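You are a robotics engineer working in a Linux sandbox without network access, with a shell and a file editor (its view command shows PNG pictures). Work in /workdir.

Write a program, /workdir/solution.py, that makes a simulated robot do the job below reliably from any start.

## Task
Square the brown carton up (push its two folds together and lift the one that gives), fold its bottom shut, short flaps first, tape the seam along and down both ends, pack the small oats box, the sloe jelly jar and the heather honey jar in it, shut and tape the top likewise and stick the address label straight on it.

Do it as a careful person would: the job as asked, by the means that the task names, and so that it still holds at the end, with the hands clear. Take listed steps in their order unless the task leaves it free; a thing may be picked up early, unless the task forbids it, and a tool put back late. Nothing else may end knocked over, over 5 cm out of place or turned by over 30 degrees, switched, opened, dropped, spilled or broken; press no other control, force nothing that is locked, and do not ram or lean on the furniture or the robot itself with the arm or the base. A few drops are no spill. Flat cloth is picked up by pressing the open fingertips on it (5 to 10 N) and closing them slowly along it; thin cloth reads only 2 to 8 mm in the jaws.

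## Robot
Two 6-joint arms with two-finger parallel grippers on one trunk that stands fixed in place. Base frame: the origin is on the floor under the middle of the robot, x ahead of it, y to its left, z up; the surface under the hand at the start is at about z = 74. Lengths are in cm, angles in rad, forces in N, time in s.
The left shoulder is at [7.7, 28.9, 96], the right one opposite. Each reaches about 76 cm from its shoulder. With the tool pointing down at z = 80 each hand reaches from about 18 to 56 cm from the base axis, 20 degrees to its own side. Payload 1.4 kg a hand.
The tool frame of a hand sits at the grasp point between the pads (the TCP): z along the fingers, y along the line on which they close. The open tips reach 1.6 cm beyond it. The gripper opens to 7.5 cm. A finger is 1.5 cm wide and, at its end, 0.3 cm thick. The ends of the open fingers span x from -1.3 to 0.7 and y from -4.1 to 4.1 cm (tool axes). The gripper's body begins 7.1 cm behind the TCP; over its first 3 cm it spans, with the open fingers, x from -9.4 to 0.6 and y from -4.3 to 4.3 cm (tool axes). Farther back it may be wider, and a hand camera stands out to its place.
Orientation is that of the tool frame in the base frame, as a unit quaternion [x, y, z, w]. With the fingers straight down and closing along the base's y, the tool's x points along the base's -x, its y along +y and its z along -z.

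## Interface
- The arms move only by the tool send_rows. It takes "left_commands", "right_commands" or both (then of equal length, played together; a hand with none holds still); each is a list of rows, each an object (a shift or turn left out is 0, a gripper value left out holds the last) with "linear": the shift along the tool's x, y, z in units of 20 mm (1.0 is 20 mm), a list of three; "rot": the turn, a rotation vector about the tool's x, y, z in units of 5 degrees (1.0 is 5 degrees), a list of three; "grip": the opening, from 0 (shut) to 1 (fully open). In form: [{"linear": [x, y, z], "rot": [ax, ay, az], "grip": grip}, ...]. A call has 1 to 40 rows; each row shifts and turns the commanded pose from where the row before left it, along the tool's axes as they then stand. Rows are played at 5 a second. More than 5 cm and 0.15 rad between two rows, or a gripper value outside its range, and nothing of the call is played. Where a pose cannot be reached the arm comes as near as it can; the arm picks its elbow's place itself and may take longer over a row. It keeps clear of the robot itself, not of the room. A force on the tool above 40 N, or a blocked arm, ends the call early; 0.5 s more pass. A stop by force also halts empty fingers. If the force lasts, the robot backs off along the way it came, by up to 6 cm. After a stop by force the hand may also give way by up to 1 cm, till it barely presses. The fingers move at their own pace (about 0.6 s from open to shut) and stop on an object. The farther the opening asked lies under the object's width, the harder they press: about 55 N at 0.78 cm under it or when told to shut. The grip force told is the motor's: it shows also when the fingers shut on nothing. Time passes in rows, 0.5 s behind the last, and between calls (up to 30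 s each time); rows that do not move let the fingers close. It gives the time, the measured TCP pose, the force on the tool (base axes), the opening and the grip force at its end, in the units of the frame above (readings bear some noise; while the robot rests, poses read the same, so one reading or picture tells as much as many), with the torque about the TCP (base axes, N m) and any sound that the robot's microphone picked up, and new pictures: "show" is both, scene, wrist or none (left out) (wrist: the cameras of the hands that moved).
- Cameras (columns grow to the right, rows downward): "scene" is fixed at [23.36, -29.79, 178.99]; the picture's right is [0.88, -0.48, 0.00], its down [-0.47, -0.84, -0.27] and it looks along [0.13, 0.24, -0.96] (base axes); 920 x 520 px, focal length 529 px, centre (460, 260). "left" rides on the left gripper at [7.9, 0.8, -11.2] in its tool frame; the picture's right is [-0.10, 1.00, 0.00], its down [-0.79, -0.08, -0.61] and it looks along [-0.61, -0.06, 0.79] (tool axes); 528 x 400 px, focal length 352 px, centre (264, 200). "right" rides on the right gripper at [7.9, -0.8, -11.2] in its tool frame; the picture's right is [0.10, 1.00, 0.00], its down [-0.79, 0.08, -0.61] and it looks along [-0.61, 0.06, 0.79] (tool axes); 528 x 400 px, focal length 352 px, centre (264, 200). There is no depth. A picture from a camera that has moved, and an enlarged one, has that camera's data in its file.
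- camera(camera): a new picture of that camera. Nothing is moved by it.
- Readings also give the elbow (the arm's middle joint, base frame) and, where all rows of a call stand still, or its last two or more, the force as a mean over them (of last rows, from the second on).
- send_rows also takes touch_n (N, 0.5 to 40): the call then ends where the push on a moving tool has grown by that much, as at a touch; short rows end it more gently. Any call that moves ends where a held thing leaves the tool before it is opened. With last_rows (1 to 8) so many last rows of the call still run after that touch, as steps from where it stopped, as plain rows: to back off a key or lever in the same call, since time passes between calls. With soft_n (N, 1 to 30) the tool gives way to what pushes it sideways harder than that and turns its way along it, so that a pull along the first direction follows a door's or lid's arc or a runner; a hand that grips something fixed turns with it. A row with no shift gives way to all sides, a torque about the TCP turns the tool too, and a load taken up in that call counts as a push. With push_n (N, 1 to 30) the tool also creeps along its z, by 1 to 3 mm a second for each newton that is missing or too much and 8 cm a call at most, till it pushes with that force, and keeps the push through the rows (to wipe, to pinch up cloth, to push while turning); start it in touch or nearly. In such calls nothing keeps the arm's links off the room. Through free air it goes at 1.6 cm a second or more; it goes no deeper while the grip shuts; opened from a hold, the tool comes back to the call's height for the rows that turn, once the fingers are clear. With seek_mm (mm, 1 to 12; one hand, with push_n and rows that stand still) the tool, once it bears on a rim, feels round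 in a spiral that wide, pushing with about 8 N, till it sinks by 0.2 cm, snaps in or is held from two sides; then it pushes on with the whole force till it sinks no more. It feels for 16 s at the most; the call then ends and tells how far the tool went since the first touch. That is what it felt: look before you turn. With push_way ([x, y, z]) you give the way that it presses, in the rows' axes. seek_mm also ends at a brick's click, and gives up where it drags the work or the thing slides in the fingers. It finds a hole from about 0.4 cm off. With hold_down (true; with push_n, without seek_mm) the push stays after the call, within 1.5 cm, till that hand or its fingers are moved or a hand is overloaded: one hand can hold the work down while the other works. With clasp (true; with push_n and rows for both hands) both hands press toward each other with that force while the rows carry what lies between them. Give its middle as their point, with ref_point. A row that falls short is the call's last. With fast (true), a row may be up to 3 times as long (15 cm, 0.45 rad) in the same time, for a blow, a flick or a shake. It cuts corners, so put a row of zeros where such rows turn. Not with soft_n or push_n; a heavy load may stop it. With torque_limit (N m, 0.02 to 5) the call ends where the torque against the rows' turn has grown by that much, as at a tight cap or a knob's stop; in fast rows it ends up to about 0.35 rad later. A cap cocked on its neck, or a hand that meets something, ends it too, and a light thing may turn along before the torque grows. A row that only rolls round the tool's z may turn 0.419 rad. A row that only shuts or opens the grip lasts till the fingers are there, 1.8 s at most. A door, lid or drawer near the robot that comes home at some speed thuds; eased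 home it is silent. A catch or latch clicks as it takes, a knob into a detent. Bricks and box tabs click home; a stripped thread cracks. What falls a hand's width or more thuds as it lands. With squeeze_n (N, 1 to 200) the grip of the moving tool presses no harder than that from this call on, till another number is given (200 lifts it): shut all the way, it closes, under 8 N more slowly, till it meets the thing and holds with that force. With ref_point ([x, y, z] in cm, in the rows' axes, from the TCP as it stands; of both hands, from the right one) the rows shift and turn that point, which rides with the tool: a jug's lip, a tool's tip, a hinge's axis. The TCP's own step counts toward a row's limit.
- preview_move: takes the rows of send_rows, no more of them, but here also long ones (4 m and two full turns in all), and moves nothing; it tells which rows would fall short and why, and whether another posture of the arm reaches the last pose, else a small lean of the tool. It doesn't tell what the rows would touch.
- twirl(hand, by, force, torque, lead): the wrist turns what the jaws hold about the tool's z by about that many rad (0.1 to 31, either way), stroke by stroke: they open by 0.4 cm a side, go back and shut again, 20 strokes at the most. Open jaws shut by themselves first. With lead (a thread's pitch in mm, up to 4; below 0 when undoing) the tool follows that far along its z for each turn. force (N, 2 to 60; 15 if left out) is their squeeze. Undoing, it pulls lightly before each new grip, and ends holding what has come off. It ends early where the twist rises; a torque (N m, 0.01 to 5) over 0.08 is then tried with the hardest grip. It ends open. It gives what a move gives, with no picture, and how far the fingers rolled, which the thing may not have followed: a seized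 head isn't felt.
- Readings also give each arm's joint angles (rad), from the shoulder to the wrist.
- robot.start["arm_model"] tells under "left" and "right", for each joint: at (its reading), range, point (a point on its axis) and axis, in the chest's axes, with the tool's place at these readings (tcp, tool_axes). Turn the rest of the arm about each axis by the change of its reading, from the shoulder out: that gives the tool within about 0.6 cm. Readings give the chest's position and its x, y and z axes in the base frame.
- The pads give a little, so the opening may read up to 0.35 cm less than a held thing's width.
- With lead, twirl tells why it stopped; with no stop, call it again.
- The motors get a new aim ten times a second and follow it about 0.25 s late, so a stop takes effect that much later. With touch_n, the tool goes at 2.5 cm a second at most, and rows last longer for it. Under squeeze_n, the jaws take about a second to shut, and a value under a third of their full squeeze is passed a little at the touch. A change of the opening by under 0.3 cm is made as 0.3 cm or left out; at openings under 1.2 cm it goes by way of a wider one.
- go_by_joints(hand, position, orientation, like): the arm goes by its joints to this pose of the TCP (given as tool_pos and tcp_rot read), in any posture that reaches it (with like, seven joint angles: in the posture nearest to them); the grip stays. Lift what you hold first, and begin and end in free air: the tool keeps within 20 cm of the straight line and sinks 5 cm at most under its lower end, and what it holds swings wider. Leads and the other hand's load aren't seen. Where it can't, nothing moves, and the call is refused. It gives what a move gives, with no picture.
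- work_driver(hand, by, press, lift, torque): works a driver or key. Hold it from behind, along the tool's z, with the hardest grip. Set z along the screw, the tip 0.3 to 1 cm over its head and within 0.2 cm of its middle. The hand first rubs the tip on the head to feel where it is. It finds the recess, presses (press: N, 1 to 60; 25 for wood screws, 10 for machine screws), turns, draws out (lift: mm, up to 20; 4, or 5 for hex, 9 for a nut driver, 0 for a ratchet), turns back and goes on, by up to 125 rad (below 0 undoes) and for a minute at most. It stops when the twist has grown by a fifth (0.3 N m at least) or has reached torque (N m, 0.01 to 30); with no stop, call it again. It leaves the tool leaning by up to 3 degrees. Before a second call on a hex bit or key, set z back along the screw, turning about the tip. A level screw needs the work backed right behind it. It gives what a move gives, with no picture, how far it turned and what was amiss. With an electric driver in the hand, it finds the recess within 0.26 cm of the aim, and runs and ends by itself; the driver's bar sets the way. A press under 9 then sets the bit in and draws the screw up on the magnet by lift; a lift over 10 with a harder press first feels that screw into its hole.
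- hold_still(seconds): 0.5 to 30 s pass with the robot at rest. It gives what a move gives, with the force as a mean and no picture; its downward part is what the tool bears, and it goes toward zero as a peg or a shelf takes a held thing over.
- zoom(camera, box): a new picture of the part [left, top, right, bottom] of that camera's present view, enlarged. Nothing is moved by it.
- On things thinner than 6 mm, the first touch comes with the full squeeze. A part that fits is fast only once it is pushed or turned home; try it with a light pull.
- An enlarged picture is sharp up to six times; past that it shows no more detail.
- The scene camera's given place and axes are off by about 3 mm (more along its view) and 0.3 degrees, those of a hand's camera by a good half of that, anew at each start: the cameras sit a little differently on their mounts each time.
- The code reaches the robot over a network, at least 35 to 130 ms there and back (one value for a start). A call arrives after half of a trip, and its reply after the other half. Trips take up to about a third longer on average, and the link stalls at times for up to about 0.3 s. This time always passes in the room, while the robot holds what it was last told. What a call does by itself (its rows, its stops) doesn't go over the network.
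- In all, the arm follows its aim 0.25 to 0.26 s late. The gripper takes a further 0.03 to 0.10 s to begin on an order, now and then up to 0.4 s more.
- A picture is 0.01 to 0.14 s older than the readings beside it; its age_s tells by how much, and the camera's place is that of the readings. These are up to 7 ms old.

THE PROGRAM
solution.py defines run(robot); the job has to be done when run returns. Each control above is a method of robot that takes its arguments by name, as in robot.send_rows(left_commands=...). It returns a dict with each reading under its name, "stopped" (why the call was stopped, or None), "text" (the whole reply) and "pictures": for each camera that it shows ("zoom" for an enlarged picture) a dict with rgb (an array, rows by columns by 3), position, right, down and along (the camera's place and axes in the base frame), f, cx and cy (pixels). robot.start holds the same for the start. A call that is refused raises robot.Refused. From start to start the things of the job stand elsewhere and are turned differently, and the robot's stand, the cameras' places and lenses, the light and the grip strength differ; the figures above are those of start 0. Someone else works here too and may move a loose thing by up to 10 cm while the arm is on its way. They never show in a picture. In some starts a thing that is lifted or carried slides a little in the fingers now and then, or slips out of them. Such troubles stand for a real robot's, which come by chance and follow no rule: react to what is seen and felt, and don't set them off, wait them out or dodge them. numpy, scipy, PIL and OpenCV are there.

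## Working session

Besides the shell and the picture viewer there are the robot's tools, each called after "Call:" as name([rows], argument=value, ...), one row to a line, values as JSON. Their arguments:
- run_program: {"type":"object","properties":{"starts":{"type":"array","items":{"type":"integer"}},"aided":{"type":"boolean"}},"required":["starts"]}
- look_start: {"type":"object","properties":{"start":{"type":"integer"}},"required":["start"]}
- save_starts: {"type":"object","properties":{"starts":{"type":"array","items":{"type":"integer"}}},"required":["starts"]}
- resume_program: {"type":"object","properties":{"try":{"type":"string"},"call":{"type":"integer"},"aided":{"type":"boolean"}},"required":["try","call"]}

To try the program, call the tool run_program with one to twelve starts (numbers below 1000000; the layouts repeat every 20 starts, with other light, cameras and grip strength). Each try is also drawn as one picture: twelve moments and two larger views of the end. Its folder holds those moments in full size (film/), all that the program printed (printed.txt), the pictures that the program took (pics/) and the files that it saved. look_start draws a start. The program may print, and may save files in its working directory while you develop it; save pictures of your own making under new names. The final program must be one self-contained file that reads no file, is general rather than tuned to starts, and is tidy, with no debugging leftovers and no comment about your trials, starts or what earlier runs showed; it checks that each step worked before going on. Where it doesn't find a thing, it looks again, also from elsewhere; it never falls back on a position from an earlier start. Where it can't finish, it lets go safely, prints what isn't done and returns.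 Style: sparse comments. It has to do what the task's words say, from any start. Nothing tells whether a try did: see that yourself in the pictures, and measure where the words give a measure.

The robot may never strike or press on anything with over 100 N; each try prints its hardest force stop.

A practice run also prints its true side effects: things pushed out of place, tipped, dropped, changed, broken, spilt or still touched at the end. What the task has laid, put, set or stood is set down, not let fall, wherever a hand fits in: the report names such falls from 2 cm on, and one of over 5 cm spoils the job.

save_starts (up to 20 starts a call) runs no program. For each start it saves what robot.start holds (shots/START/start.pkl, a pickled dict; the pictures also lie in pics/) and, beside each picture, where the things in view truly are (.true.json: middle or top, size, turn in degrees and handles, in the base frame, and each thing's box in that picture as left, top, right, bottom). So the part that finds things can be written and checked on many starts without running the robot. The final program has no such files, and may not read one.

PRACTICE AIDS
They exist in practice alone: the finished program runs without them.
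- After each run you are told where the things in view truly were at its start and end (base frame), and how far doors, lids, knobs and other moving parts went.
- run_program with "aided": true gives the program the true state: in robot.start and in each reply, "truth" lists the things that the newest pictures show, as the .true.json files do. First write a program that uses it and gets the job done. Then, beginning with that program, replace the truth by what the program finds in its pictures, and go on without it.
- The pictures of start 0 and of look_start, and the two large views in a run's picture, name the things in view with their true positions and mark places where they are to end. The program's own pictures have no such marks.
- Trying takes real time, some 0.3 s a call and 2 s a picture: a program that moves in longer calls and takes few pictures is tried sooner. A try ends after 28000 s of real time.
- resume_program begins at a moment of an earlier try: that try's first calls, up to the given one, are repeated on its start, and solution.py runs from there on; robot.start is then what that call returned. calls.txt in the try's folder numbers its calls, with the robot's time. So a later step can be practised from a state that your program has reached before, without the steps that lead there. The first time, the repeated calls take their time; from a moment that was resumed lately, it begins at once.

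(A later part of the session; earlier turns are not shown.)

```bash
cd /workdir/dev && cat s_job.py s_main.py dbg.py off.py
```

```text
# ---------------------------------------------------------------- the job

def half_turned(carton):
    across = lambda flaps: {name: flaps[ACROSS[name]] for name in HINGE}
    return Carton(carton.T @ pose(R=turn(Z, math.pi)), carton.angle, across(carton.flaps), across(carton.lower))


class Job(Labeller):
    def attempt(self, step, *given, tries=4):
        """Does a step till it tells that it has worked."""
        for self.round in range(tries):
            print(f'== {step.__name__} {given} t{self.last["time"]:.0f}')  #D
            try:
                if step(*given):
                    return
                reason = "it did not work"
            except Amiss as error:
                reason = str(error)
                print('   AMISS', reason[:100])  #D
                self.recover()
        raise Failed(reason)

    def recover(self):
        """Frees the hands and takes them back, to see how things stand."""
        for _ in range(3):
            try:
                for hand in SIDE:
                    if self.held[hand] and self.width(hand) < LOADS[self.held[hand][0]][1] - 1:
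                        name, hold = self.held[hand]
                        lost = self.at(hand) @ inv(hold)
                        self.unload(hand)
                        self.note(name, vec(*lost[:2, 3], azimuth(lost[:3, 0])))
                free = [h for h in SIDE if not self.held[h]]
                if free:
                    self.play({h: [self.at(h)] * 2 for h in free}, {h: min(OPENING, self.width(h) + 1.5) for h in free})
                self.rise(5)
                for hand in set(SIDE) - set(free):
                    self.put(hand, self.homes[self.held[hand][0]])
                return self.park()
            except Amiss:
                continue

    def prepare(self):
        self.look(bend=0.01)
        self.bench, self.dock = self.site(38, -13), self.site(35, -9)
        print('   sites', self.bench, self.dock, self.edge, self.end)  #D
        self.make_room(self.flat_spot(self.fixed()))
        return True

    def open_up(self):
        self.look(shear=0.1, bend=0.02)
        for effort in (0.8, 1.5):
            place = self.carton.angle < 0.35 and self.flat_spot(self.around(), effort)
            if place and place is not self.carton:
                self.drag(place)
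        if self.carton.angle < 0.35:
            self.push_open(NOTCHES[self.round % len(NOTCHES)])
        return self.carton.angle > 0.35

    def raise_tube(self):
        self.park("left")
        before = self.look(shear=0.1, bend=0.05)
        goal = standing(self.bench, FACING, STILTS, before.angle)
        self.stand_up(goal, STILTS)
        return self.look(goal, before, loose=3.0, shear=0.15).u[2] > 0.9

    def square(self):
        self.look(shear=0.15)
        self.slack = 0.15
        self.shear(standing(self.bench, FACING, STILTS))
        self.park()
        return abs(self.look(shear=0.15).angle - math.pi / 2) < 0.15

    def look_at_flaps(self, **choices):
        """Looks which of these angles the flaps are nearest to."""
        return self.look(*(self.carton.but(**dict(zip(choices, np.radians(angles)))) for angles in itertools.product(*choices.values())), bend=0.25)

    def shut_short(self):
        """On the bottom one hand holds the light carton while the other folds; the goods weigh it down for the top."""
        if self.round == 0:
            self.upright = ["right", "left"]
        c = self.look_at_flaps(**{h: (deg(self.carton.flaps[h]), 30, 60) for h in self.upright if self.round})
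        if self.round or self.packed or max(c.flaps["front"], c.flaps["back"]) > rad(4):
            self.spread()
            self.look()
        for hands in [["left", "right"]] if self.packed else [[h] for h in self.upright]:
            done = self.rake({h: 112 if self.packed and h == "right" else 165 for h in hands}, None if self.packed else OTHER[hands[0]])
            self.upright = [h for h in self.upright if h not in done]
            self.park()
            if done != hands:
                return False
            self.look(bend=0.2)
        return True

    def shut_long(self):
        c = self.look_at_flaps(front=(0, 45, 88), back=(0, 45, 88)) if self.round else self.carton
        if min(c.flaps["front"], c.flaps["back"]) < rad(75):
            self.fold_long()
            self.lift_off("left")
            self.hold_shut(-7)
            self.lift_off("right")
        else:
            self.hold_shut(-7)
        self.slack = 0.03
        self.tape()
        return self.taped()

    def tape(self):
        self.take_gun()
        self.stroke()
        self.put_gun()
        self.park("right")
        self.look(bend=0.05)

    def swing_to(self, yaw, place):
        """Turns the carton on the table, stroke by stroke."""
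        left = wrap(yaw - azimuth(self.carton.a) - 0.5) + 0.5
        for _ in range(7):
            if abs(left) < 0.15 and math.dist(self.carton.o[:2], place) < 4:
                return
            before = azimuth(self.carton.a)
            self.spin(place, left / math.ceil(abs(left) / 1.15))
            left -= wrap(azimuth(self.carton.a) - before)
        raise Amiss("the carton does not turn")

    def turn_round(self):
        self.look(bend=0.05)
        self.swing_to(FACING + math.pi, self.bench)
        self.carton = half_turned(self.carton)
        return True

    def tape_other_end(self):
        self.park()
        self.look(bend=0.05)
        self.hold_shut(-7)
        self.tape()
        return self.taped()

    def lay_over(self):
        before = self.look(bend=0.02)
        self.tumble(self.bench)
        c = self.look(self.carton, before, loose=3.0, bend=0.02)
        if c.u[2] > 0.5:
            return False
        self.carton = Carton(lying(c.o, azimuth(c.a), math.pi / 2).T, lower=c.flaps)
        return True

    def set_upright(self):
        before = self.look(bend=0.1)
        goal = before.but(standing(self.dock, FACING, UPRIGHT).T)
        self.stand_up(goal, UPRIGHT)
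        return self.look(goal, before, loose=3.0).u[2] > 0.9

    def widen(self):
        self.look()
        self.flare()
        self.carton = self.carton.but(left=-0.45, right=-0.45)
        self.park()
        seen = self.look(bend=0.25)
        self.carton = seen.but(front=0, back=0, left=-0.45, right=-0.45)
        return max(seen.flaps[h] for h in SIDE) < -0.1

    def pack(self, name):
        self.stow(name)
        self.packed.append(name)
        return True

    def label(self):
        self.park()
        self.look(bend=0.01)
        self.take_label()
        self.lay_label()
        x = self.label_on_top()
        if x is None or abs(x[2]) > 0.2:
            raise Failed("it does not lie straight on the top")
        return True

    def look_round(self):
        self.survey()
        self.homes, self.packed = dict(self.places), []
        return True

    def steps(self):
        end = lambda which: [(f"fold the {which}'s short flaps", self.shut_short), (f"fold and tape the {which}'s long flaps", self.shut_long),
                             ("turn the carton round", self.turn_round), (f"tape the {which} down its other end", self.tape_other_end)]
        return [("find the things", self.look_round), ("make room", self.prepare), ("open the carton", self.open_up), ("stand it up", self.raise_tube),
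                ("square it", self.square), *end("bottom"), ("lay it on its side", self.lay_over), ("stand it on its bottom", self.set_upright),
                ("bend its flaps out", self.widen), *[(f"pack the {name}", self.pack, name) for name in GOODS], *end("top"), ("stick the label on", self.label)]


def run(robot):
    job = Job(robot)
    steps = job.steps()
    for k, (what, *step) in enumerate(steps):
        try:
            job.attempt(*step)
        except (Failed, robot.Refused) as error:
            print(f"Could not {what}: {error}.")
            print("Not done:", "; ".join(step[0] for step in steps[k:]))
            return job.recover()
    print("Done.")


import pickle, os, builtins, traceback, time as _time
np.set_printoptions(precision=2, suppress=True, linewidth=200, legacy='1.25')
QUIET = False
def print(*a, **k):
    with open('log.txt','a') as f: builtins.print(*a, **k, file=f)
say = builtins.print
def show(rig, tag, hands=('left','right')):
    if QUIET: return
    s = f"[{rig.last['time']:.1f}] {tag}"
    for h in hands:
        T, C = rig.at(h), rig.aim[h]
        s += f" | {h[0]} {np.round(T[:3,3],1)} e{np.round(T[:3,3]-C[:3,3],1)} r{deg(gap(T,C)[1]):.1f} F{np.round(rig.force(h)).astype(int)} w{rig.width(h):.2f}"
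    if rig.last['stopped']: s += ' STOP ' + rig.last['stopped'][:110]
    return print('  ',s)
    t = rig.last['text']
    for line in t.split('\n'):
        if not (line.startswith(('time','left_','right_','chest','left joints','right joints','stopped'))): s += ' // ' + line[:200]
    print(s)
LOG = []
def _pic(self, camera, box=None):
    r = self.robot.camera(camera=camera) if box is None else self.robot.zoom(camera=camera, box=[int(round(b)) for b in box])
    self._truth = r.get('truth') or []
    LOG.append({'cam':camera,'truth':self._truth,'left':self.at('left'),'right':self.at('right'),'aim':dict(self.aim),'last':{k:v for k,v in self.last.items() if k!='pictures'}})
    LOG[-1]['skew']=dict(SKEW); LOG[-1]['carton']=freeze(self.carton)
    return r['pictures'][camera if box is None else 'zoom']
Rig.picture = _pic
RESUME = None; TRIES = {}
class Counting:
    def __init__(s, robot, n=0):
        s.r, s.n, s.start, s.Refused = robot, n, robot.start, robot.Refused
    def __getattr__(s, name):
        f = getattr(s.r, name)
        def g(**k):
            out = f(**k); s.n += 1
            return out
        return g
def gun_true(g, guess):
    def res(x):
        R=Rotation.from_rotvec(x).as_matrix()@guess[:3,:3]
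        h=np.array(g['handles'][0]); c=np.array(g['centre'])
        half=np.abs(R[2])@vec(30.7,12.5,5.8)/2
        return np.r_[(R@vec(9.4,1.65,0)-(c-h))/0.1, wrap(math.atan2(R[1,0],R[0,0])-rad(g['yaw']))*57/0.4*math.hypot(R[0,0],R[1,0]), (deg(math.acos(np.clip(R[2,2],-1,1)))-g['tilt'])/0.4, (2*half-(g['foot_top_z'][1]-g['foot_top_z'][0]))/0.1]
    s=least_squares(res,np.zeros(3)+1e-3)
    return pose(g['handles'][0],Rotation.from_rotvec(s.x).as_matrix()@guess[:3,:3])
def carton_true(rig):
    """frame (a: left to right, b: front to back, c) and wall angle from the truth of the newest picture"""
    T = {t['name'][13:]:t for t in rig._truth if t['name'].startswith('brown carton')}
    th = [t['now'] if k != 'back wall' else 180-t['now'] for k,t in T.items() if k.endswith('wall')]
    def parts(x):
        a, b, c = Rotation.from_rotvec(x[3:6]).as_matrix().T; c = -c
        s = a*math.cos(x[6]) + b*math.sin(x[6]); m = a*math.sin(x[6]) - b*math.cos(x[6])
        W = {'front':(-7.5*s,-b,5.08),'back':(7.5*s,b,5.08),'left':(-11*a,-m,4.62),'right':(11*a,m,4.62)}
        out = []
        for k,t in T.items():
            w = k.split()
            if k == '': out.append(x[:3]+W['front'][0]+0.175*W['front'][1]-t['centre'])
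            elif k.endswith('wall'): out.append(x[:3]+W[w[0]][0]+0.175*W[w[0]][1]-t['centre'])
            elif k.endswith('flap'):
                up = c if w[1]=='top' else -c; o,nrm,h = W[w[0]]; f = rad(t['now'])
                out.append(x[:3]+o+h*up+3.8*(up*math.cos(f)-nrm*math.sin(f))+0.175*(nrm*math.cos(f)+up*math.sin(f))-t['centre'])
        return np.r_[np.concatenate(out), [10*(x[6]-rad(v)) for v in th]]
    best = min((least_squares(parts, np.r_[40,-20,82,r,1.3]) for r in Rotation.random(6,random_state=1).as_rotvec()), key=lambda s:s.cost)
    a, b, c = Rotation.from_rotvec(best.x[3:6]).as_matrix().T
    flaps = {k.split()[0][0].replace('b','k')+k.split()[1][0].upper():t['now'] for k,t in T.items() if k.endswith('flap')}
    if 0: print(f"   o{np.round(best.x[:3],1)} yaw{deg(math.atan2(a[1],a[0])):.0f} {np.round(-c,2) if abs(c[2])<0.999 else ''} th{deg(best.x[6]):.1f}", ' '.join(f'{k}={v:.0f}' for k,v in sorted(flaps.items(), key=lambda kv:kv[0][::-1]) if abs(v)>3.5))
    return best.x[:3], a, b, -c, best.x[6], flaps
def freeze(x):
    if isinstance(x, Carton): return ('CARTON', x.T, x.angle, x.flaps, x.lower)
    if isinstance(x, dict): return {k:freeze(v) for k,v in x.items() if k!='rgb'}
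    return x
def thaw(x):
    if isinstance(x, tuple) and len(x)==5 and isinstance(x[0],str) and x[0]=='CARTON': return Carton(*x[1:])
    if isinstance(x, dict): return {k:thaw(v) for k,v in x.items()}
    return x
def why(hand, T, blocks=(), opening=0.0, load=(), worked=(), other=None):
    q, room = solve(hand, T); joints = chain(hand, q)[1]; cloud = balls(hand, T, opening, load, joints)
    upper = np.column_stack([np.linspace(joints[0], joints[1], 8), [4.1] * 8])
    d = {'j%d'%np.argmin(np.minimum(q-LOW,HIGH-q)) if room>=np.minimum(q-LOW,HIGH-q).min()-1e-9 else 'reach':30*room, 'stand':clearance(cloud[:-7],[STAND,MAST]), 'self':apart(cloud[:-12],cloud[-7:]), 'worked':1+clearance(cloud[TIPS:],worked), 'other':99 if other is None else between(cloud,other),
         'table':1.0 + (cloud[TIPS:, 2] - cloud[TIPS:, 3]).min() - TABLE}
    for i,b in enumerate(blocks): d['b%d'%(i-len(blocks))] = clearance(cloud,[b])
    k = min(d,key=d.get); return f'{k}:{d[k]:.1f}'


def true_carton(truth, guess):
    class R: _truth = truth
    o,a,b,c,th,fl = carton_true(R)
    cands=[]
    for end,other,u in (('B','T',-c),('T','B',c)):
        for sa in (1,-1):
            bb=np.cross(u,sa*a); sb=np.sign(bb@b)
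            names=dict(zip('lr',('left','right')[::sa])); names.update(zip('fk',('front','back')[::int(sb)]))
            cands.append(Carton(pose(o,np.column_stack([sa*a,bb,u])), th if sa*sb>0 else math.pi-th, {n:rad(fl.get(names_k+end,np.nan)) for n in HINGE for names_k in [[k for k,v in names.items() if v==n][0]]}, {n:rad(fl.get(k+other,np.nan)) for k,n in names.items()}))
    return min(cands,key=lambda k:gap(k.T,guess.T)[1])
def newest(n=3):
    return list({t['name']:t for l in LOG[-n:] if l['last']['time']==LOG[-1]['last']['time'] for t in l['truth']}.values())
def _report(self, c, shares, doubt):
    s=f"   look#{len(LOG)} {''.join((v.hand or 's')[0] for v in self.views)} {np.round(shares,2)} d{doubt:.2f}"
    T=newest()
    if c and sum(t['name'].startswith('brown carton') for t in T)>3:
        t=true_carton(T,c); F=lambda k:' '.join(f'{deg(v):.0f}' for v in k.flaps.values())
        s+=f" o{t.o.round(1)} yaw{deg(azimuth(t.a)):.0f} th{deg(t.angle):.0f} err{(c.o-t.o)[:2].round(1)} {deg(gap(c.T,t.T)[1]):.0f} th{deg(c.angle-t.angle):.0f} flaps {F(t)} / {F(c)}"
        if max(abs(np.nan_to_num(v)-c.lower[k])*(v==v) for k,v in t.lower.items())>0.15: s+=' lower '+' '.join(f'{k[0]}{deg(v):.0f}' for k,v in t.lower.items())
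    print(s)
NAMES={'label':'address label','sloe':'sloe jelly jar','honey':'heather honey jar','oats':'small oats box','gun':'red tape gun'}
def _thing(self, name, x, k):
    for t in newest():
        if t['name']==NAMES[name]:
            p=(t.get('handles') or [t['centre']])[0]
            print(f"   found {name} k{k} {spot.last:.2f} true{np.round(p,1)} yaw{t['yaw']} tilt{t['tilt']} err{(x[:2]-p[:2]).round(1)} {deg(wrap(x[2]-rad(t['yaw']+90*(name=='label')),math.pi))*(name not in('sloe','honey')):.0f}")
def _gun(self, roller):
    s=f"   roller {roller.round(1)}"
    if PEEK:
        self.picture('scene'); T=newest(1); g=[t for t in T if t['name']=='red tape gun']
        if g and sum(t['name'].startswith('brown carton') for t in T)>3:
            c=true_carton(T,self.carton); G=gun_true(g[0],self.at('right')@inv(self.held['right'][1]))
            s+=f" true {apply(inv(c.T)@G,ROLLER-2.9*Z).round(1)} carton {(inv(self.carton.T)@c.T)[:2,3].round(1)}"
    print(s)
def _peek(self):
    self.views_of(self.carton.o+8*Z,40,[]); self.picture('left'); self.picture('right'); t=true_carton(newest(),self.carton); B=inv(t.T)
    print(f"   peek#{len(LOG)} o{t.o.round(1)} yaw{deg(azimuth(t.a)):.0f} u{t.u[:2].round(2)} th{deg(t.angle):.0f}",' '.join(f'{deg(v):.0f}' for v in t.flaps.values()),*[f"{h[0]}{apply(B@self.at(h),TIP).round(1)}" for h in SIDE])
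Job.peek=_peek
PEEK=False
Job.report, Job.report_thing, Job.report_gun = _report, _thing, _gun
def ck(job, k):
    mem={n:v for n,v in job.__dict__.items() if n not in ('robot','_truth','views')}
    pickle.dump({'n':job.robot.n,'k':k,'skew':dict(SKEW),'mem':freeze(mem)}, open(f'ck_{k}.pkl','wb'))
def drive(robot, until=99):
    job = Job(Counting(robot, RESUME['n'] if RESUME else 0)) if not RESUME else Job.__new__(Job)
    if RESUME:
        job.__dict__.update(thaw(RESUME['mem'])); job.robot=Counting(robot, RESUME['n']); SKEW.update(RESUME['skew']); job.__dict__.setdefault('slack',0.15); job.scene['rgb']=np.zeros((520,920,3),np.uint8)
    steps, t0 = job.steps(), _time.time()
    try:
        for k in range(RESUME['k'] if RESUME else 0, min(until,len(steps))):
            ck(job,k); print(f'-- ck {k} call {job.robot.n} real {_time.time()-t0:.0f}')
            job.attempt(*steps[k][1:], **TRIES)
        k+=1; ck(job,k); say('reached', k)
    except Failed as e: say('FAILED', k, steps[k][0], e); print('FAILED',e)
    except Exception: say('CRASH', k, traceback.format_exc()[-700:])
    pickle.dump(LOG, open('log.pkl','wb'))
    return job
import glob,os,sys,pickle,time,json
SRC='kin rig body job see s_look s_open s_flaps s_carry s_tape s_pack s_label s_job dbg'.split()
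exec(''.join(open(f'/workdir/dev/{f}.py').read() for f in SRC)); print=say
from PIL import Image
def load(f):
    p=json.load(open(f[:-4]+'.json')); p={k:(np.array(v) if isinstance(v,list) else v) for k,v in p.items()}
    p['rgb']=np.array(Image.open(f).convert('RGB')); return p
def save(im,name='z'): Image.fromarray(im).save(f'/workdir/pics/{name}.jpg',quality=88)
def rundir(r): return glob.glob('/workdir/runs/%s*'%(r if '_' in str(r) else '%03d_'%int(r)))[0]
def blank():
    j=Job.__new__(Job); j.things,j.places,j.held={}, {}, dict.fromkeys(SIDE); j.load,j.weight={h:() for h in SIDE},{h:() for h in SIDE}; return j
def layout(n):
    tr,edge,end=pickle.load(open('/workdir/dev/layouts.pkl','rb'))[n]
    j=blank(); j.edge,j.end=edge,end
    for k,x in tr.items():
        if k=='flat': j.carton=lying(x,x[2],rad(2))
        else: j.note(k,x)
    return j
def at_ck(r,k):
    R=pickle.load(open(rundir(r)+f'/ck_{k}.pkl','rb')); j=blank(); j.__dict__.update(thaw(R['mem'])); SKEW.update(R['skew']); return j
def logged(r):
    d=rundir(r); L=pickle.load(open(d+'/log.pkl','rb'))
    fs=sorted(glob.glob(d+'/pics/*.png'),key=lambda f:int(os.path.basename(f).split('_')[0]))[-len(L):]
    return list(zip(fs,L))
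def grid(ims,cols,w):
    h=int(w*ims[0].shape[0]/ims[0].shape[1]); ims=[cv2.resize(i,(w,h),interpolation=cv2.INTER_AREA) for i in ims]
    while len(ims)%cols: ims.append(0*ims[0])
    save(np.vstack([np.hstack(ims[i:i+cols]) for i in range(0,len(ims),cols)]))
def views_at(r, idx, j):
    LG=logged(r); out=[]
    for i in idx:
        f,l=LG[i-1]; SKEW.update(l['skew']); j.last=l['last']; out.append(j.view(l['cam'],pic=load(f)))
    return out
```

Call:
run_program(starts=[40,41,44,45,52,55], aided=true)

```text
start 40: the program ran to its end; ended at 563 s after 385 calls; force stops 0; side effects: none; picture: runs/110_start40/film.png
truly, at the start (base frame, cm): brown carton middle [39.6, -16.6, 74.2], turned -102.0 degrees; small oats box middle [27.4, 16.5, 75.8], turned 49.0 degrees; brown carton inside top [35.2, -15.6, 81.8], turned -102.0 degrees; sloe jelly jar middle [29.7, 4.3, 77.1], turned 36.0 degrees; heather honey jar middle [37.1, 23.5, 77.1], turned -93.0 degrees; address label middle [51.0, 15.4, 81.5], turned -59.0 degrees; brown carton left bottom flap middle [32.0, -11.3, 74.8], turned to 0.0 degrees (shut 90.0, open 0.0); brown carton front bottom flap middle [30.9, -14.6, 74.2], turned to 0.0 degrees (shut 90.0, open 0.0); brown carton left wall middle [40.3, -13.1, 74.8], turned to 2.0 degrees (shut 90.0, open 0.0); brown carton left top flap middle [48.6, -15.0, 74.8], turned to 0.0 degrees (shut 90.0, open 0.0); brown carton back bottom flap middle [27.7, -29.3, 75.1], turned to 0.0 degrees (shut 90.0, open 0.0); brown carton front top flap middle [48.2, -18.5, 74.2], turned to 0.0 degrees (shut 90.0, open 0.0); brown carton back wall middle [36.3, -31.2, 75.1], turned to 178.0 degrees (shut 90.0, open 0.0); label feeder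 middle [53.2, 16.7, 77.7], turned -59.0 degrees; brown carton back top flap middle [45.0, -33.1, 75.1], turned to 0.0 degrees (shut 90.0, open 0.0)
truly, at the end (base frame, cm): brown carton middle [36.8, -10.0, 86.6], turned -13.0 degrees; small oats box middle [22.5, 20.5, 75.8], turned 83.0 degrees; brown carton inside top [38.6, -2.5, 91.1], turned -13.0 degrees; sloe jelly jar middle [31.8, 33.0, 77.1], turned 23.0 degrees; heather honey jar middle [37.4, 33.7, 77.1], turned -137.0 degrees; address label middle [51.0, 15.4, 81.5], turned -59.0 degrees; brown carton left bottom flap middle [31.7, -1.0, 91.3], turned to 90.0 degrees (shut 90.0, open 0.0); brown carton left wall middle [28.0, 0.1, 86.6], turned to 87.8 degrees (shut 90.0, open 0.0); brown carton back bottom flap middle [40.1, 1.1, 91.7], turned to 90.3 degrees (shut 90.0, open 0.0); brown carton back wall middle [41.0, 4.8, 86.6], turned to 92.2 degrees (shut 90.0, open 0.0); brown carton front bottom flap middle [37.7, -6.3, 91.7], turned to 90.3 degrees (shut 90.0, open 0.0); brown carton left top flap middle [28.1, 0.0, 78.2], turned to 1.4 degrees (shut 90.0, open 0.0); brown carton right bottom flap middle [46.1, -4.2, 91.3], turned to 90.0 degrees (shut 90.0, open 0.0); brown carton front top flap middle [36.9, -9.9, 77.8], turned to 1.5 degrees (shut 90.0, open 0.0); brown carton right wall middle [49.8, -5.2, 86.6], turned to 87.8 degrees (shut 90.0, open 0.0); label feeder middle [53.2, 16.7, 77.7], turned -59.0 degrees
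truly, parts that move: brown carton left bottom flap turns from 90 (shut) to 0 (open) degrees: 0 at the start, 0 to 165.4 on the way, 90 at the end; brown carton front bottom flap turns from 90 (shut) to 0 (open) degrees: 0 at the start, -1.9 to 90.8 on the way, 90.3 at the end; brown carton left wall turns from 90 (shut) to 0 (open) degrees: 2 at the start, 2 to 135 on the way, 87.8 at the end; brown carton left top flap turns from 90 (shut) to 0 (open) degrees: 0 at the start, 0 to 1.9 on the way, 1.4 at the end; brown carton back bottom flap turns from 90 (shut) to 0 (open) degrees: 0 at the start, -2.8 to 90.3 on the way, 90.3 at the end; brown carton front top flap turns from 90 (shut) to 0 (open) degrees: 0 at the start, -0.5 to 12.3 on the way, 1.5 at the end; brown carton back wall turns from 90 (shut) to 0 (open) degrees: 178 at the start, 45 to 178 on the way, 92.2 at the end; brown carton back top flap turns from 90 (shut) to 0 (open) degrees: 0 at the start, -0.1 to 10.3 on the way, 1 at the end
CRASH 7 ^^^^^^^^^^^^^^^^^^^^^^^^^^^^^
  File "solution.py", line 1732, in spin
    self.look(after, loose=3.0, bend=0.02)
    ~~~~~~~~~^^^^^^^^^^^^^^^^^^^^^^^^^^^^^
  File "solution.py", line 941, in look
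    carton, share, doubt = max((track(views, start, 3.0, **spreads) for start in starts), key=lambda f: f[1])
                           ~~~^^^^^^^^^^^^^^^^^^^^^^^^^^^^^^^^^^^^^^^^^^^^^^^^^^^^^^^^^^^^^^^^^^^^^^^^^^^^^^^
  File "solution.py", line 941, in <genexpr>
    carton, share, doubt = max((track(views, start, 3.0, **spreads) for start in starts), key=lambda f: f[1])
                                ~~~~~^^^^^^^^^^^^^^^^^^^^^^^^^^^^^^
TypeError: track() got multiple values for argument 'loose'

start 41: the program ran to its end; ended at 711 s after 300 calls; force stops 1, the hardest at 52 N; side effects: none; picture: runs/110_start41/film.png
truly, at the start (base frame, cm): brown carton middle [40.1, -21.4, 74.2], turned -64.0 degrees; small oats box middle [34.3, -2.8, 75.8], turned 89.0 degrees; brown carton inside top [36.1, -23.3, 81.8], turned -64.0 degrees; sloe jelly jar middle [27.0, 19.0, 77.1], turned 145.0 degrees; heather honey jar middle [26.5, 9.5, 77.1], turned -51.0 degrees; address label middle [44.1, 1.3, 81.5], turned -84.0 degrees; label feeder middle [46.7, 1.6, 77.7], turned -84.0 degrees; brown carton left bottom flap middle [30.9, -21.9, 74.8], turned to 0.0 degrees (shut 90.0, open 0.0); brown carton front bottom flap middle [32.1, -25.3, 74.2], turned to 0.0 degrees (shut 90.0, open 0.0); brown carton left wall middle [38.5, -18.2, 74.8], turned to 2.0 degrees (shut 90.0, open 0.0); brown carton left top flap middle [46.2, -14.6, 74.8], turned to 0.0 degrees (shut 90.0, open 0.0); brown carton front top flap middle [48.1, -17.6, 74.2], turned to 0.0 degrees (shut 90.0, open 0.0); brown carton back bottom flap middle [38.6, -38.8, 75.1], turned to 0.0 degrees (shut 90.0, open 0.0); brown carton back wall middle [46.6, -34.9, 75.1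], turned to 178.0 degrees (shut 90.0, open 0.0); brown carton back top flap middle [54.6, -31.1, 75.1], turned to 0.0 degrees (shut 90.0, open 0.0); carton leaflet middle [71.9, -32.1, 87.3], turned -77.0 degrees
truly, at the end (base frame, cm): brown carton middle [30.4, -17.0, 86.6], turned -73.0 degrees; small oats box middle [37.1, 15.0, 75.8], turned -160.0 degrees; brown carton inside top [37.8, -14.8, 91.1], turned -73.0 degrees; sloe jelly jar middle [27.0, 19.0, 77.1], turned 145.0 degrees; heather honey jar middle [26.5, 9.5, 77.1], turned -51.0 degrees; address label middle [44.1, 1.4, 81.5], turned -84.0 degrees; brown carton front bottom flap middle [30.2, -17.1, 95.5], turned to -4.2 degrees (shut 90.0, open 0.0); brown carton left bottom flap middle [34.9, -5.6, 95.1], turned to 4.2 degrees (shut 90.0, open 0.0); brown carton right bottom flap middle [40.9, -24.2, 94.2], turned to 41.9 degrees (shut 90.0, open 0.0); brown carton left wall middle [34.9, -5.3, 86.6], turned to 80.2 degrees (shut 90.0, open 0.0); brown carton back bottom flap middle [46.6, -14.8, 95.4], turned to -15.2 degrees (shut 90.0, open 0.0); brown carton right wall middle [41.2, -26.8, 86.6], turned to 80.2 degrees (shut 90.0, open 0.0); brown carton front top flap middle [30.5, -17.0, 77.8], turned to 1.1 degrees (shut 90.0, open 0.0); brown carton back wall middle [45.7, -15.1, 86.6], turned to 99.8 degrees (shut 90.0, open 0.0); brown carton left top flap middle [34.9, -5.3, 78.2], turned to -0.1 degrees (shut 90.0, open 0.0); brown carton right top flap middle [41.2, -26.8, 78.2], turned to -0.0 degrees (shut 90.0, open 0.0)
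truly, parts that move: brown carton left bottom flap turns from 90 (shut) to 0 (open) degrees: 0 at the start, 0 to 17.2 on the way, 4.2 at the end; brown carton front bottom flap turns from 90 (shut) to 0 (open) degrees: 0 at the start, -21.1 to 1.3 on the way, -4.2 at the end; brown carton left wall turns from 90 (shut) to 0 (open) degrees: 2 at the start, 2 to 135 on the way, 80.2 at the end; brown carton left top flap turns from 90 (shut) to 0 (open) degrees: 0 at the start, -0.1 to 0 on the way, -0.1 at the end; brown carton front top flap turns from 90 (shut) to 0 (open) degrees: 0 at the start, -10.2 to 3.6 on the way, 1.1 at the end; brown carton back bottom flap turns from 90 (shut) to 0 (open) degrees: 0 at the start, -32 to 12.2 on the way, -15.2 at the end; brown carton back wall turns from 90 (shut) to 0 (open) degrees: 178 at the start, 45 to 178 on the way, 99.8 at the end; brown carton back top flap turns from 90 (shut) to 0 (open) degrees: 0 at the start, 0 to 3.6 on the way, 0 at the end
FAILED 5 fold the bottom's short flaps it did not work

start 44: the program ran to its end; ended at 963 s after 215 calls; force stops 0; side effects: none; picture: runs/110_start44/film.png
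truly, at the start (base frame, cm): brown carton middle [38.0, -22.9, 74.2], turned -79.0 degrees; small oats box middle [22.5, 12.3, 75.8], turned -65.0 degrees; brown carton inside top [33.6, -23.7, 81.8], turned -79.0 degrees; sloe jelly jar middle [34.3, 1.7, 77.1], turned 156.0 degrees; heather honey jar middle [20.8, -5.6, 77.1], turned -68.0 degrees; address label middle [48.3, 9.3, 81.5], turned -104.0 degrees; brown carton left bottom flap middle [29.0, -21.0, 74.8], turned to 0.0 degrees (shut 90.0, open 0.0); brown carton front bottom flap middle [29.3, -24.5, 74.2], turned to 0.0 degrees (shut 90.0, open 0.0); brown carton left wall middle [37.3, -19.4, 74.8], turned to 2.0 degrees (shut 90.0, open 0.0); brown carton back bottom flap middle [32.1, -39.3, 75.1], turned to 0.0 degrees (shut 90.0, open 0.0); brown carton back wall middle [40.8, -37.6, 75.1], turned to 178.0 degrees (shut 90.0, open 0.0); label feeder middle [50.8, 8.7, 77.7], turned -104.0 degrees; brown carton left top flap middle [45.7, -17.8, 74.8], turned to 0.0 degrees (shut 90.0, open 0.0); brown carton front top flap middle [46.7, -21.2, 74.2], turned to 0.0 degrees (shut 90.0, open 0.0); brown carton back top flap middle [49.5, -35.9, 75.1], turned to 0.0 degrees (shut 90.0, open 0.0); carton leaflet middle [67.5, -23.6, 87.3], turned -76.0 degrees
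truly, at the end (base frame, cm): brown carton middle [32.8, -13.2, 74.2], turned -83.0 degrees; small oats box middle [29.8, 19.9, 75.8], turned -21.0 degrees; brown carton inside top [28.3, -13.7, 81.8], turned -83.0 degrees; sloe jelly jar middle [26.9, 9.9, 77.1], turned 160.0 degrees; heather honey jar middle [41.9, 22.3, 77.1], turned -49.0 degrees; address label middle [48.3, 9.3, 81.5], turned -104.0 degrees; brown carton front bottom flap middle [23.9, -14.2, 74.2], turned to 0.0 degrees (shut 90.0, open 0.0); brown carton left bottom flap middle [23.9, -10.7, 74.8], turned to 0.0 degrees (shut 90.0, open 0.0); brown carton back bottom flap middle [25.7, -29.1, 75.1], turned to 0.1 degrees (shut 90.0, open 0.0); brown carton left wall middle [32.3, -9.7, 74.8], turned to 2.0 degrees (shut 90.0, open 0.0); brown carton back wall middle [34.5, -28.1, 75.1], turned to 178.0 degrees (shut 90.0, open 0.0); brown carton left top flap middle [40.8, -8.7, 74.8], turned to 0.0 degrees (shut 90.0, open 0.0); brown carton front top flap middle [41.6, -12.2, 74.2], turned to 0.0 degrees (shut 90.0, open 0.0); brown carton back top flap middle [43.3, -27.1, 75.1], turned to 0.1 degrees (shut 90.0, open 0.0); label feeder middle [50.8, 8.7, 77.7], turned -104.0 degrees
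truly, parts that move: brown carton left bottom flap turns from 90 (shut) to 0 (open) degrees: 0 at the start, 0 to 0 on the way, 0 at the end; brown carton front bottom flap turns from 90 (shut) to 0 (open) degrees: 0 at the start, 0 to 0 on the way, 0 at the end; brown carton left wall turns from 90 (shut) to 0 (open) degrees: 2 at the start, 2 to 2 on the way, 2 at the end; brown carton back bottom flap turns from 90 (shut) to 0 (open) degrees: 0 at the start, 0 to 0.1 on the way, 0.1 at the end; brown carton back wall turns from 90 (shut) to 0 (open) degrees: 178 at the start, 178 to 178 on the way, 178 at the end; brown carton left top flap turns from 90 (shut) to 0 (open) degrees: 0 at the start, 0 to 0 on the way, 0 at the end; brown carton front top flap turns from 90 (shut) to 0 (open) degrees: 0 at the start, 0 to 0 on the way, 0 at the end; brown carton back top flap turns from 90 (shut) to 0 (open) degrees: 0 at the start, 0 to 0.1 on the way, 0.1 at the end
FAILED 3 stand it up a way was out of reach

start 45: the program ran to its end; ended at 419 s after 154 calls; force stops 0; side effects: none; picture: runs/110_start45/film.png
truly, at the start (base frame, cm): brown carton middle [26.2, -29.3, 74.2], turned -81.0 degrees; small oats box middle [33.4, -0.5, 75.8], turned -38.0 degrees; sloe jelly jar middle [21.3, 6.8, 77.1], turned -121.0 degrees; heather honey jar middle [33.5, 17.6, 77.1], turned -169.0 degrees; address label middle [51.1, 2.1, 81.5], turned -78.0 degrees; brown carton left top flap middle [34.0, -24.5, 74.8], turned to 0.0 degrees (shut 90.0, open 0.0); brown carton left wall middle [25.7, -25.9, 74.8], turned to 2.0 degrees (shut 90.0, open 0.0); brown carton front top flap middle [35.0, -27.9, 74.2], turned to 0.0 degrees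 (shut 90.0, open 0.0); brown carton left bottom flap middle [17.3, -27.2, 74.8], turned to 0.0 degrees (shut 90.0, open 0.0); brown carton back top flap middle [37.4, -42.7, 75.1], turned to 0.0 degrees (shut 90.0, open 0.0); brown carton back wall middle [28.7, -44.1, 75.1], turned to 178.0 degrees (shut 90.0, open 0.0); brown carton back bottom flap middle [19.9, -45.6, 75.1], turned to 0.0 degrees (shut 90.0, open 0.0); label feeder middle [53.6, 2.6, 77.7], turned -78.0 degrees; carton leaflet middle [63.5, -31.6, 87.3], turned -90.0 degrees; red tape gun middle [39.6, -64.5, 76.9], turned 15.0 degrees
truly, at the end (base frame, cm): small oats box middle [35.0, 27.6, 75.8], turned 0.0 degrees; brown carton inside top [21.8, -30.0, 81.9], turned -81.0 degrees; sloe jelly jar middle [27.0, 10.0, 77.1], turned -145.0 degrees; address label middle [51.1, 2.1, 81.5], turned -78.0 degrees; brown carton front bottom flap middle [17.4, -30.7, 74.2], turned to -0.0 degrees (shut 90.0, open 0.0); brown carton left bottom flap middle [17.3, -27.1, 74.8], turned to 0.0 degrees (shut 90.0, open 0.0); brown carton back bottom flap middle [19.8, -45.5, 75.1], turned to 0.0 degrees (shut 90.0, open 0.0); brown carton left top flap middle [34.0, -24.5, 74.8], turned to 0.0 degrees (shut 90.0, open 0.0); brown carton left wall middle [25.7, -25.8, 74.8], turned to 2.0 degrees (shut 90.0, open 0.0); brown carton front top flap middle [35.0, -27.9, 74.2], turned to -0.0 degrees (shut 90.0, open 0.0); brown carton back wall middle [28.6, -44.1, 75.1], turned to 178.0 degrees (shut 90.0, open 0.0); label feeder middle [53.6, 2.6, 77.7], turned -78.0 degrees; brown carton back top flap middle [37.4, -42.7, 75.1], turned to 0.0 degrees (shut 90.0, open 0.0)
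truly, parts that move: brown carton left top flap turns from 90 (shut) to 0 (open) degrees: 0 at the start, 0 to 0 on the way, 0 at the end; brown carton left wall turns from 90 (shut) to 0 (open) degrees: 2 at the start, 2 to 2 on the way, 2 at the end; brown carton front top flap turns from 90 (shut) to 0 (open) degrees: 0 at the start, 0 to 0 on the way, -0 at the end; brown carton left bottom flap turns from 90 (shut) to 0 (open) degrees: 0 at the start, 0 to 0 on the way, 0 at the end; brown carton back top flap turns from 90 (shut) to 0 (open) degrees: 0 at the start, 0 to 0 on the way, 0 at the end; brown carton back wall turns from 90 (shut) to 0 (open) degrees: 178 at the start, 178 to 178 on the way, 178 at the end; brown carton back bottom flap turns from 90 (shut) to 0 (open) degrees: 0 at the start, 0 to 0 on the way, 0 at the end; brown carton front bottom flap turns from 90 (shut) to 0 (open) degrees: 0 at the start, 0 to 0 on the way, -0 at the end
FAILED 2 open the carton a way was out of reach

start 52: the program ran to its end; ended at 157 s after 104 calls; force stops 0; side effects: none; picture: runs/110_start52/film.png
truly, at the start (base frame, cm): brown carton middle [49.4, -14.4, 74.2], turned -58.0 degrees; small oats box middle [70.7, 4.4, 75.8], turned -80.0 degrees; brown carton inside top [45.6, -16.7, 81.8], turned -58.0 degrees; sloe jelly jar middle [41.1, 7.0, 77.1], turned 58.0 degrees; heather honey jar middle [41.6, 19.0, 77.1], turned 121.0 degrees; address label middle [55.5, 17.2, 81.5], turned -78.0 degrees; brown carton left bottom flap middle [40.4, -15.9, 74.8], turned to 0.0 degrees (shut 90.0, open 0.0); brown carton front bottom flap middle [41.9, -19.0, 74.2], turned to 0.0 degrees (shut 90.0, open 0.0); brown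 carton left wall middle [47.6, -11.4, 74.8], turned to 2.0 degrees (shut 90.0, open 0.0); brown carton left top flap middle [54.8, -6.9, 74.8], turned to 0.0 degrees (shut 90.0, open 0.0); brown carton front top flap middle [57.0, -9.7, 74.2], turned to 0.0 degrees (shut 90.0, open 0.0); brown carton back bottom flap middle [49.8, -31.8, 75.1], turned to 0.0 degrees (shut 90.0, open 0.0); brown carton back wall middle [57.3, -27.1, 75.1], turned to 178.0 degrees (shut 90.0, open 0.0); brown carton back top flap middle [64.9, -22.4, 75.1], turned to 0.0 degrees (shut 90.0, open 0.0); label feeder middle [58.0, 17.8, 77.7], turned -78.0 degrees
truly, at the end (base frame, cm): small oats box middle [80.3, 4.6, 75.8], turned -87.0 degrees; brown carton inside top [45.6, -16.7, 81.8], turned -58.0 degrees; sloe jelly jar middle [39.0, 29.4, 77.1], turned 86.0 degrees; heather honey jar middle [41.6, 19.0, 77.1], turned 121.0 degrees; address label middle [55.4, 17.2, 81.5], turned -79.0 degrees; brown carton left wall middle [47.6, -11.4, 74.8], turned to 2.0 degrees (shut 90.0, open 0.0); label feeder middle [57.9, 17.7, 77.7], turned -79.0 degrees; brown carton left bottom flap middle [40.4, -15.9, 74.8], turned to 0.0 degrees (shut 90.0, open 0.0); brown carton left top flap middle [54.8, -6.9, 74.8], turned to 0.0 degrees (shut 90.0, open 0.0); brown carton back bottom flap middle [49.8, -31.8, 75.1], turned to 0.0 degrees (shut 90.0, open 0.0); brown carton front bottom flap middle [41.9, -19.0, 74.2], turned to 0.0 degrees (shut 90.0, open 0.0); brown carton front top flap middle [57.0, -9.7, 74.2], turned to 0.0 degrees (shut 90.0, open 0.0); red tape gun middle [59.1, -59.6, 76.9], turned 27.0 degrees; brown carton back wall middle [57.3, -27.1, 75.1], turned to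 178.0 degrees (shut 90.0, open 0.0); brown carton right top flap middle [66.4, -25.6, 74.4], turned to -0.0 degrees (shut 90.0, open 0.0); brown carton back top flap middle [64.9, -22.4, 75.1], turned to 0.0 degrees (shut 90.0, open 0.0)
truly, parts that move: brown carton left bottom flap turns from 90 (shut) to 0 (open) degrees: 0 at the start, 0 to 0 on the way, 0 at the end; brown carton front bottom flap turns from 90 (shut) to 0 (open) degrees: 0 at the start, 0 to 0 on the way, 0 at the end; brown carton left wall turns from 90 (shut) to 0 (open) degrees: 2 at the start, 2 to 2 on the way, 2 at the end; brown carton left top flap turns from 90 (shut) to 0 (open) degrees: 0 at the start, 0 to 0 on the way, 0 at the end; brown carton front top flap turns from 90 (shut) to 0 (open) degrees: 0 at the start, 0 to 0 on the way, 0 at the end; brown carton back bottom flap turns from 90 (shut) to 0 (open) degrees: 0 at the start, 0 to 0 on the way, 0 at the end; brown carton back wall turns from 90 (shut) to 0 (open) degrees: 178 at the start, 178 to 178 on the way, 178 at the end; brown carton back top flap turns from 90 (shut) to 0 (open) degrees: 0 at the start, 0 to 0 on the way, 0 at the end
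FAILED 1 make room stopped in row 9 (left hand): the arm was blocked (forearm on something outside); the commanded pose is now the measured one

start 55: the program ran to its end; ended at 695 s after 464 calls; force stops 1, the hardest at 53 N; side effects: parcel is still touched; picture: runs/110_start55/film.png
truly, at the start (base frame, cm): small oats box middle [51.7, 10.7, 75.8], turned -113.0 degrees; brown carton inside top [47.1, -26.7, 81.8], turned -74.0 degrees; sloe jelly jar middle [37.0, -4.3, 77.1], turned -154.0 degrees; heather honey jar middle [55.6, -8.4, 77.1], turned -164.0 degrees; address label middle [66.3, 4.3, 81.5], turned -84.0 degrees; brown carton left bottom flap middle [42.3, -24.4, 74.8], turned to 0.0 degrees (shut 90.0, open 0.0); brown carton front bottom flap middle [42.9, -27.9, 74.2], turned to 0.0 degrees (shut 90.0, open 0.0); brown carton left wall middle [50.5, -22.2, 74.8], turned to 2.0 degrees (shut 90.0, open 0.0); brown carton left top flap middle [58.7, -19.9, 74.8], turned to 0.0 degrees (shut 90.0, open 0.0); brown carton back bottom flap middle [46.9, -42.4, 75.1], turned to 0.0 degrees (shut 90.0, open 0.0); brown carton front top flap middle [60.0, -23.2, 74.2], turned to 0.0 degrees (shut 90.0, open 0.0); brown carton back wall middle [55.5, -40.0, 75.1], turned to 178.0 degrees (shut 90.0, open 0.0); brown carton right wall middle [56.4, -43.4, 74.4], turned to 2.0 degrees (shut 90.0, open 0.0); brown carton back top flap middle [64.0, -37.6, 75.1], turned to 0.0 degrees (shut 90.0, open 0.0); brown carton right top flap middle [64.6, -41.1, 74.4], turned to -0.0 degrees (shut 90.0, open 0.0)
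truly, at the end (base frame, cm): brown carton middle [19.7, 9.8, 84.9], turned -72.0 degrees; small oats box middle [51.7, 10.7, 75.8], turned -113.0 degrees; brown carton inside top [26.2, 12.2, 90.5], turned -72.0 degrees; heather honey jar middle [40.7, 12.5, 77.1], turned -154.0 degrees; address label middle [66.3, 4.3, 81.5], turned -84.0 degrees; brown carton left bottom flap middle [23.9, 18.8, 90.4], turned to 89.2 degrees (shut 90.0, open 0.0); brown carton front bottom flap middle [21.4, 10.8, 92.6], turned to 53.1 degrees (shut 90.0, open 0.0); brown carton back bottom flap middle [32.0, 13.7, 95.8], turned to 14.9 degrees (shut 90.0, open 0.0); brown carton left wall middle [23.6, 22.5, 85.6], turned to 87.4 degrees (shut 90.0, open 0.0); brown carton right bottom flap middle [28.8, 4.9, 90.5], turned to 100.5 degrees (shut 90.0, open 0.0); brown carton back wall middle [34.3, 14.0, 87.4], turned to 92.6 degrees (shut 90.0, open 0.0); brown carton right wall middle [30.5, 1.3, 86.7], turned to 87.4 degrees (shut 90.0, open 0.0); brown carton front top flap middle [21.3, 9.8, 76.2], turned to 0.9 degrees (shut 90.0, open 0.0); brown carton back top flap middle [36.2, 14.1, 78.7], turned to -6.4 degrees (shut 90.0, open 0.0); brown carton right top flap middle [31.9, 1.3, 78.3], turned to 0.9 degrees (shut 90.0, open 0.0)
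truly, parts that move: brown carton left bottom flap turns from 90 (shut) to 0 (open) degrees: 0 at the start, 0 to 166.6 on the way, 89.2 at the end; brown carton front bottom flap turns from 90 (shut) to 0 (open) degrees: 0 at the start, -21.7 to 90.6 on the way, 53.1 at the end; brown carton left wall turns from 90 (shut) to 0 (open) degrees: 2 at the start, 2 to 135 on the way, 87.4 at the end; brown carton left top flap turns from 90 (shut) to 0 (open) degrees: 0 at the start, -2 to 5.6 on the way, 0.9 at the end; brown carton back bottom flap turns from 90 (shut) to 0 (open) degrees: 0 at the start, -15 to 48.4 on the way, 14.9 at the end; brown carton front top flap turns from 90 (shut) to 0 (open) degrees: 0 at the start, -1.7 to 9.4 on the way, 0.9 at the end; brown carton back wall turns from 90 (shut) to 0 (open) degrees: 178 at the start, 45 to 178 on the way, 92.6 at the end; brown carton right wall turns from 90 (shut) to 0 (open) degrees: 2 at the start, 2 to 135 on the way, 87.4 at the end
FAILED 6 fold and tape the bottom's long flaps the carton is not where or as it should be
```

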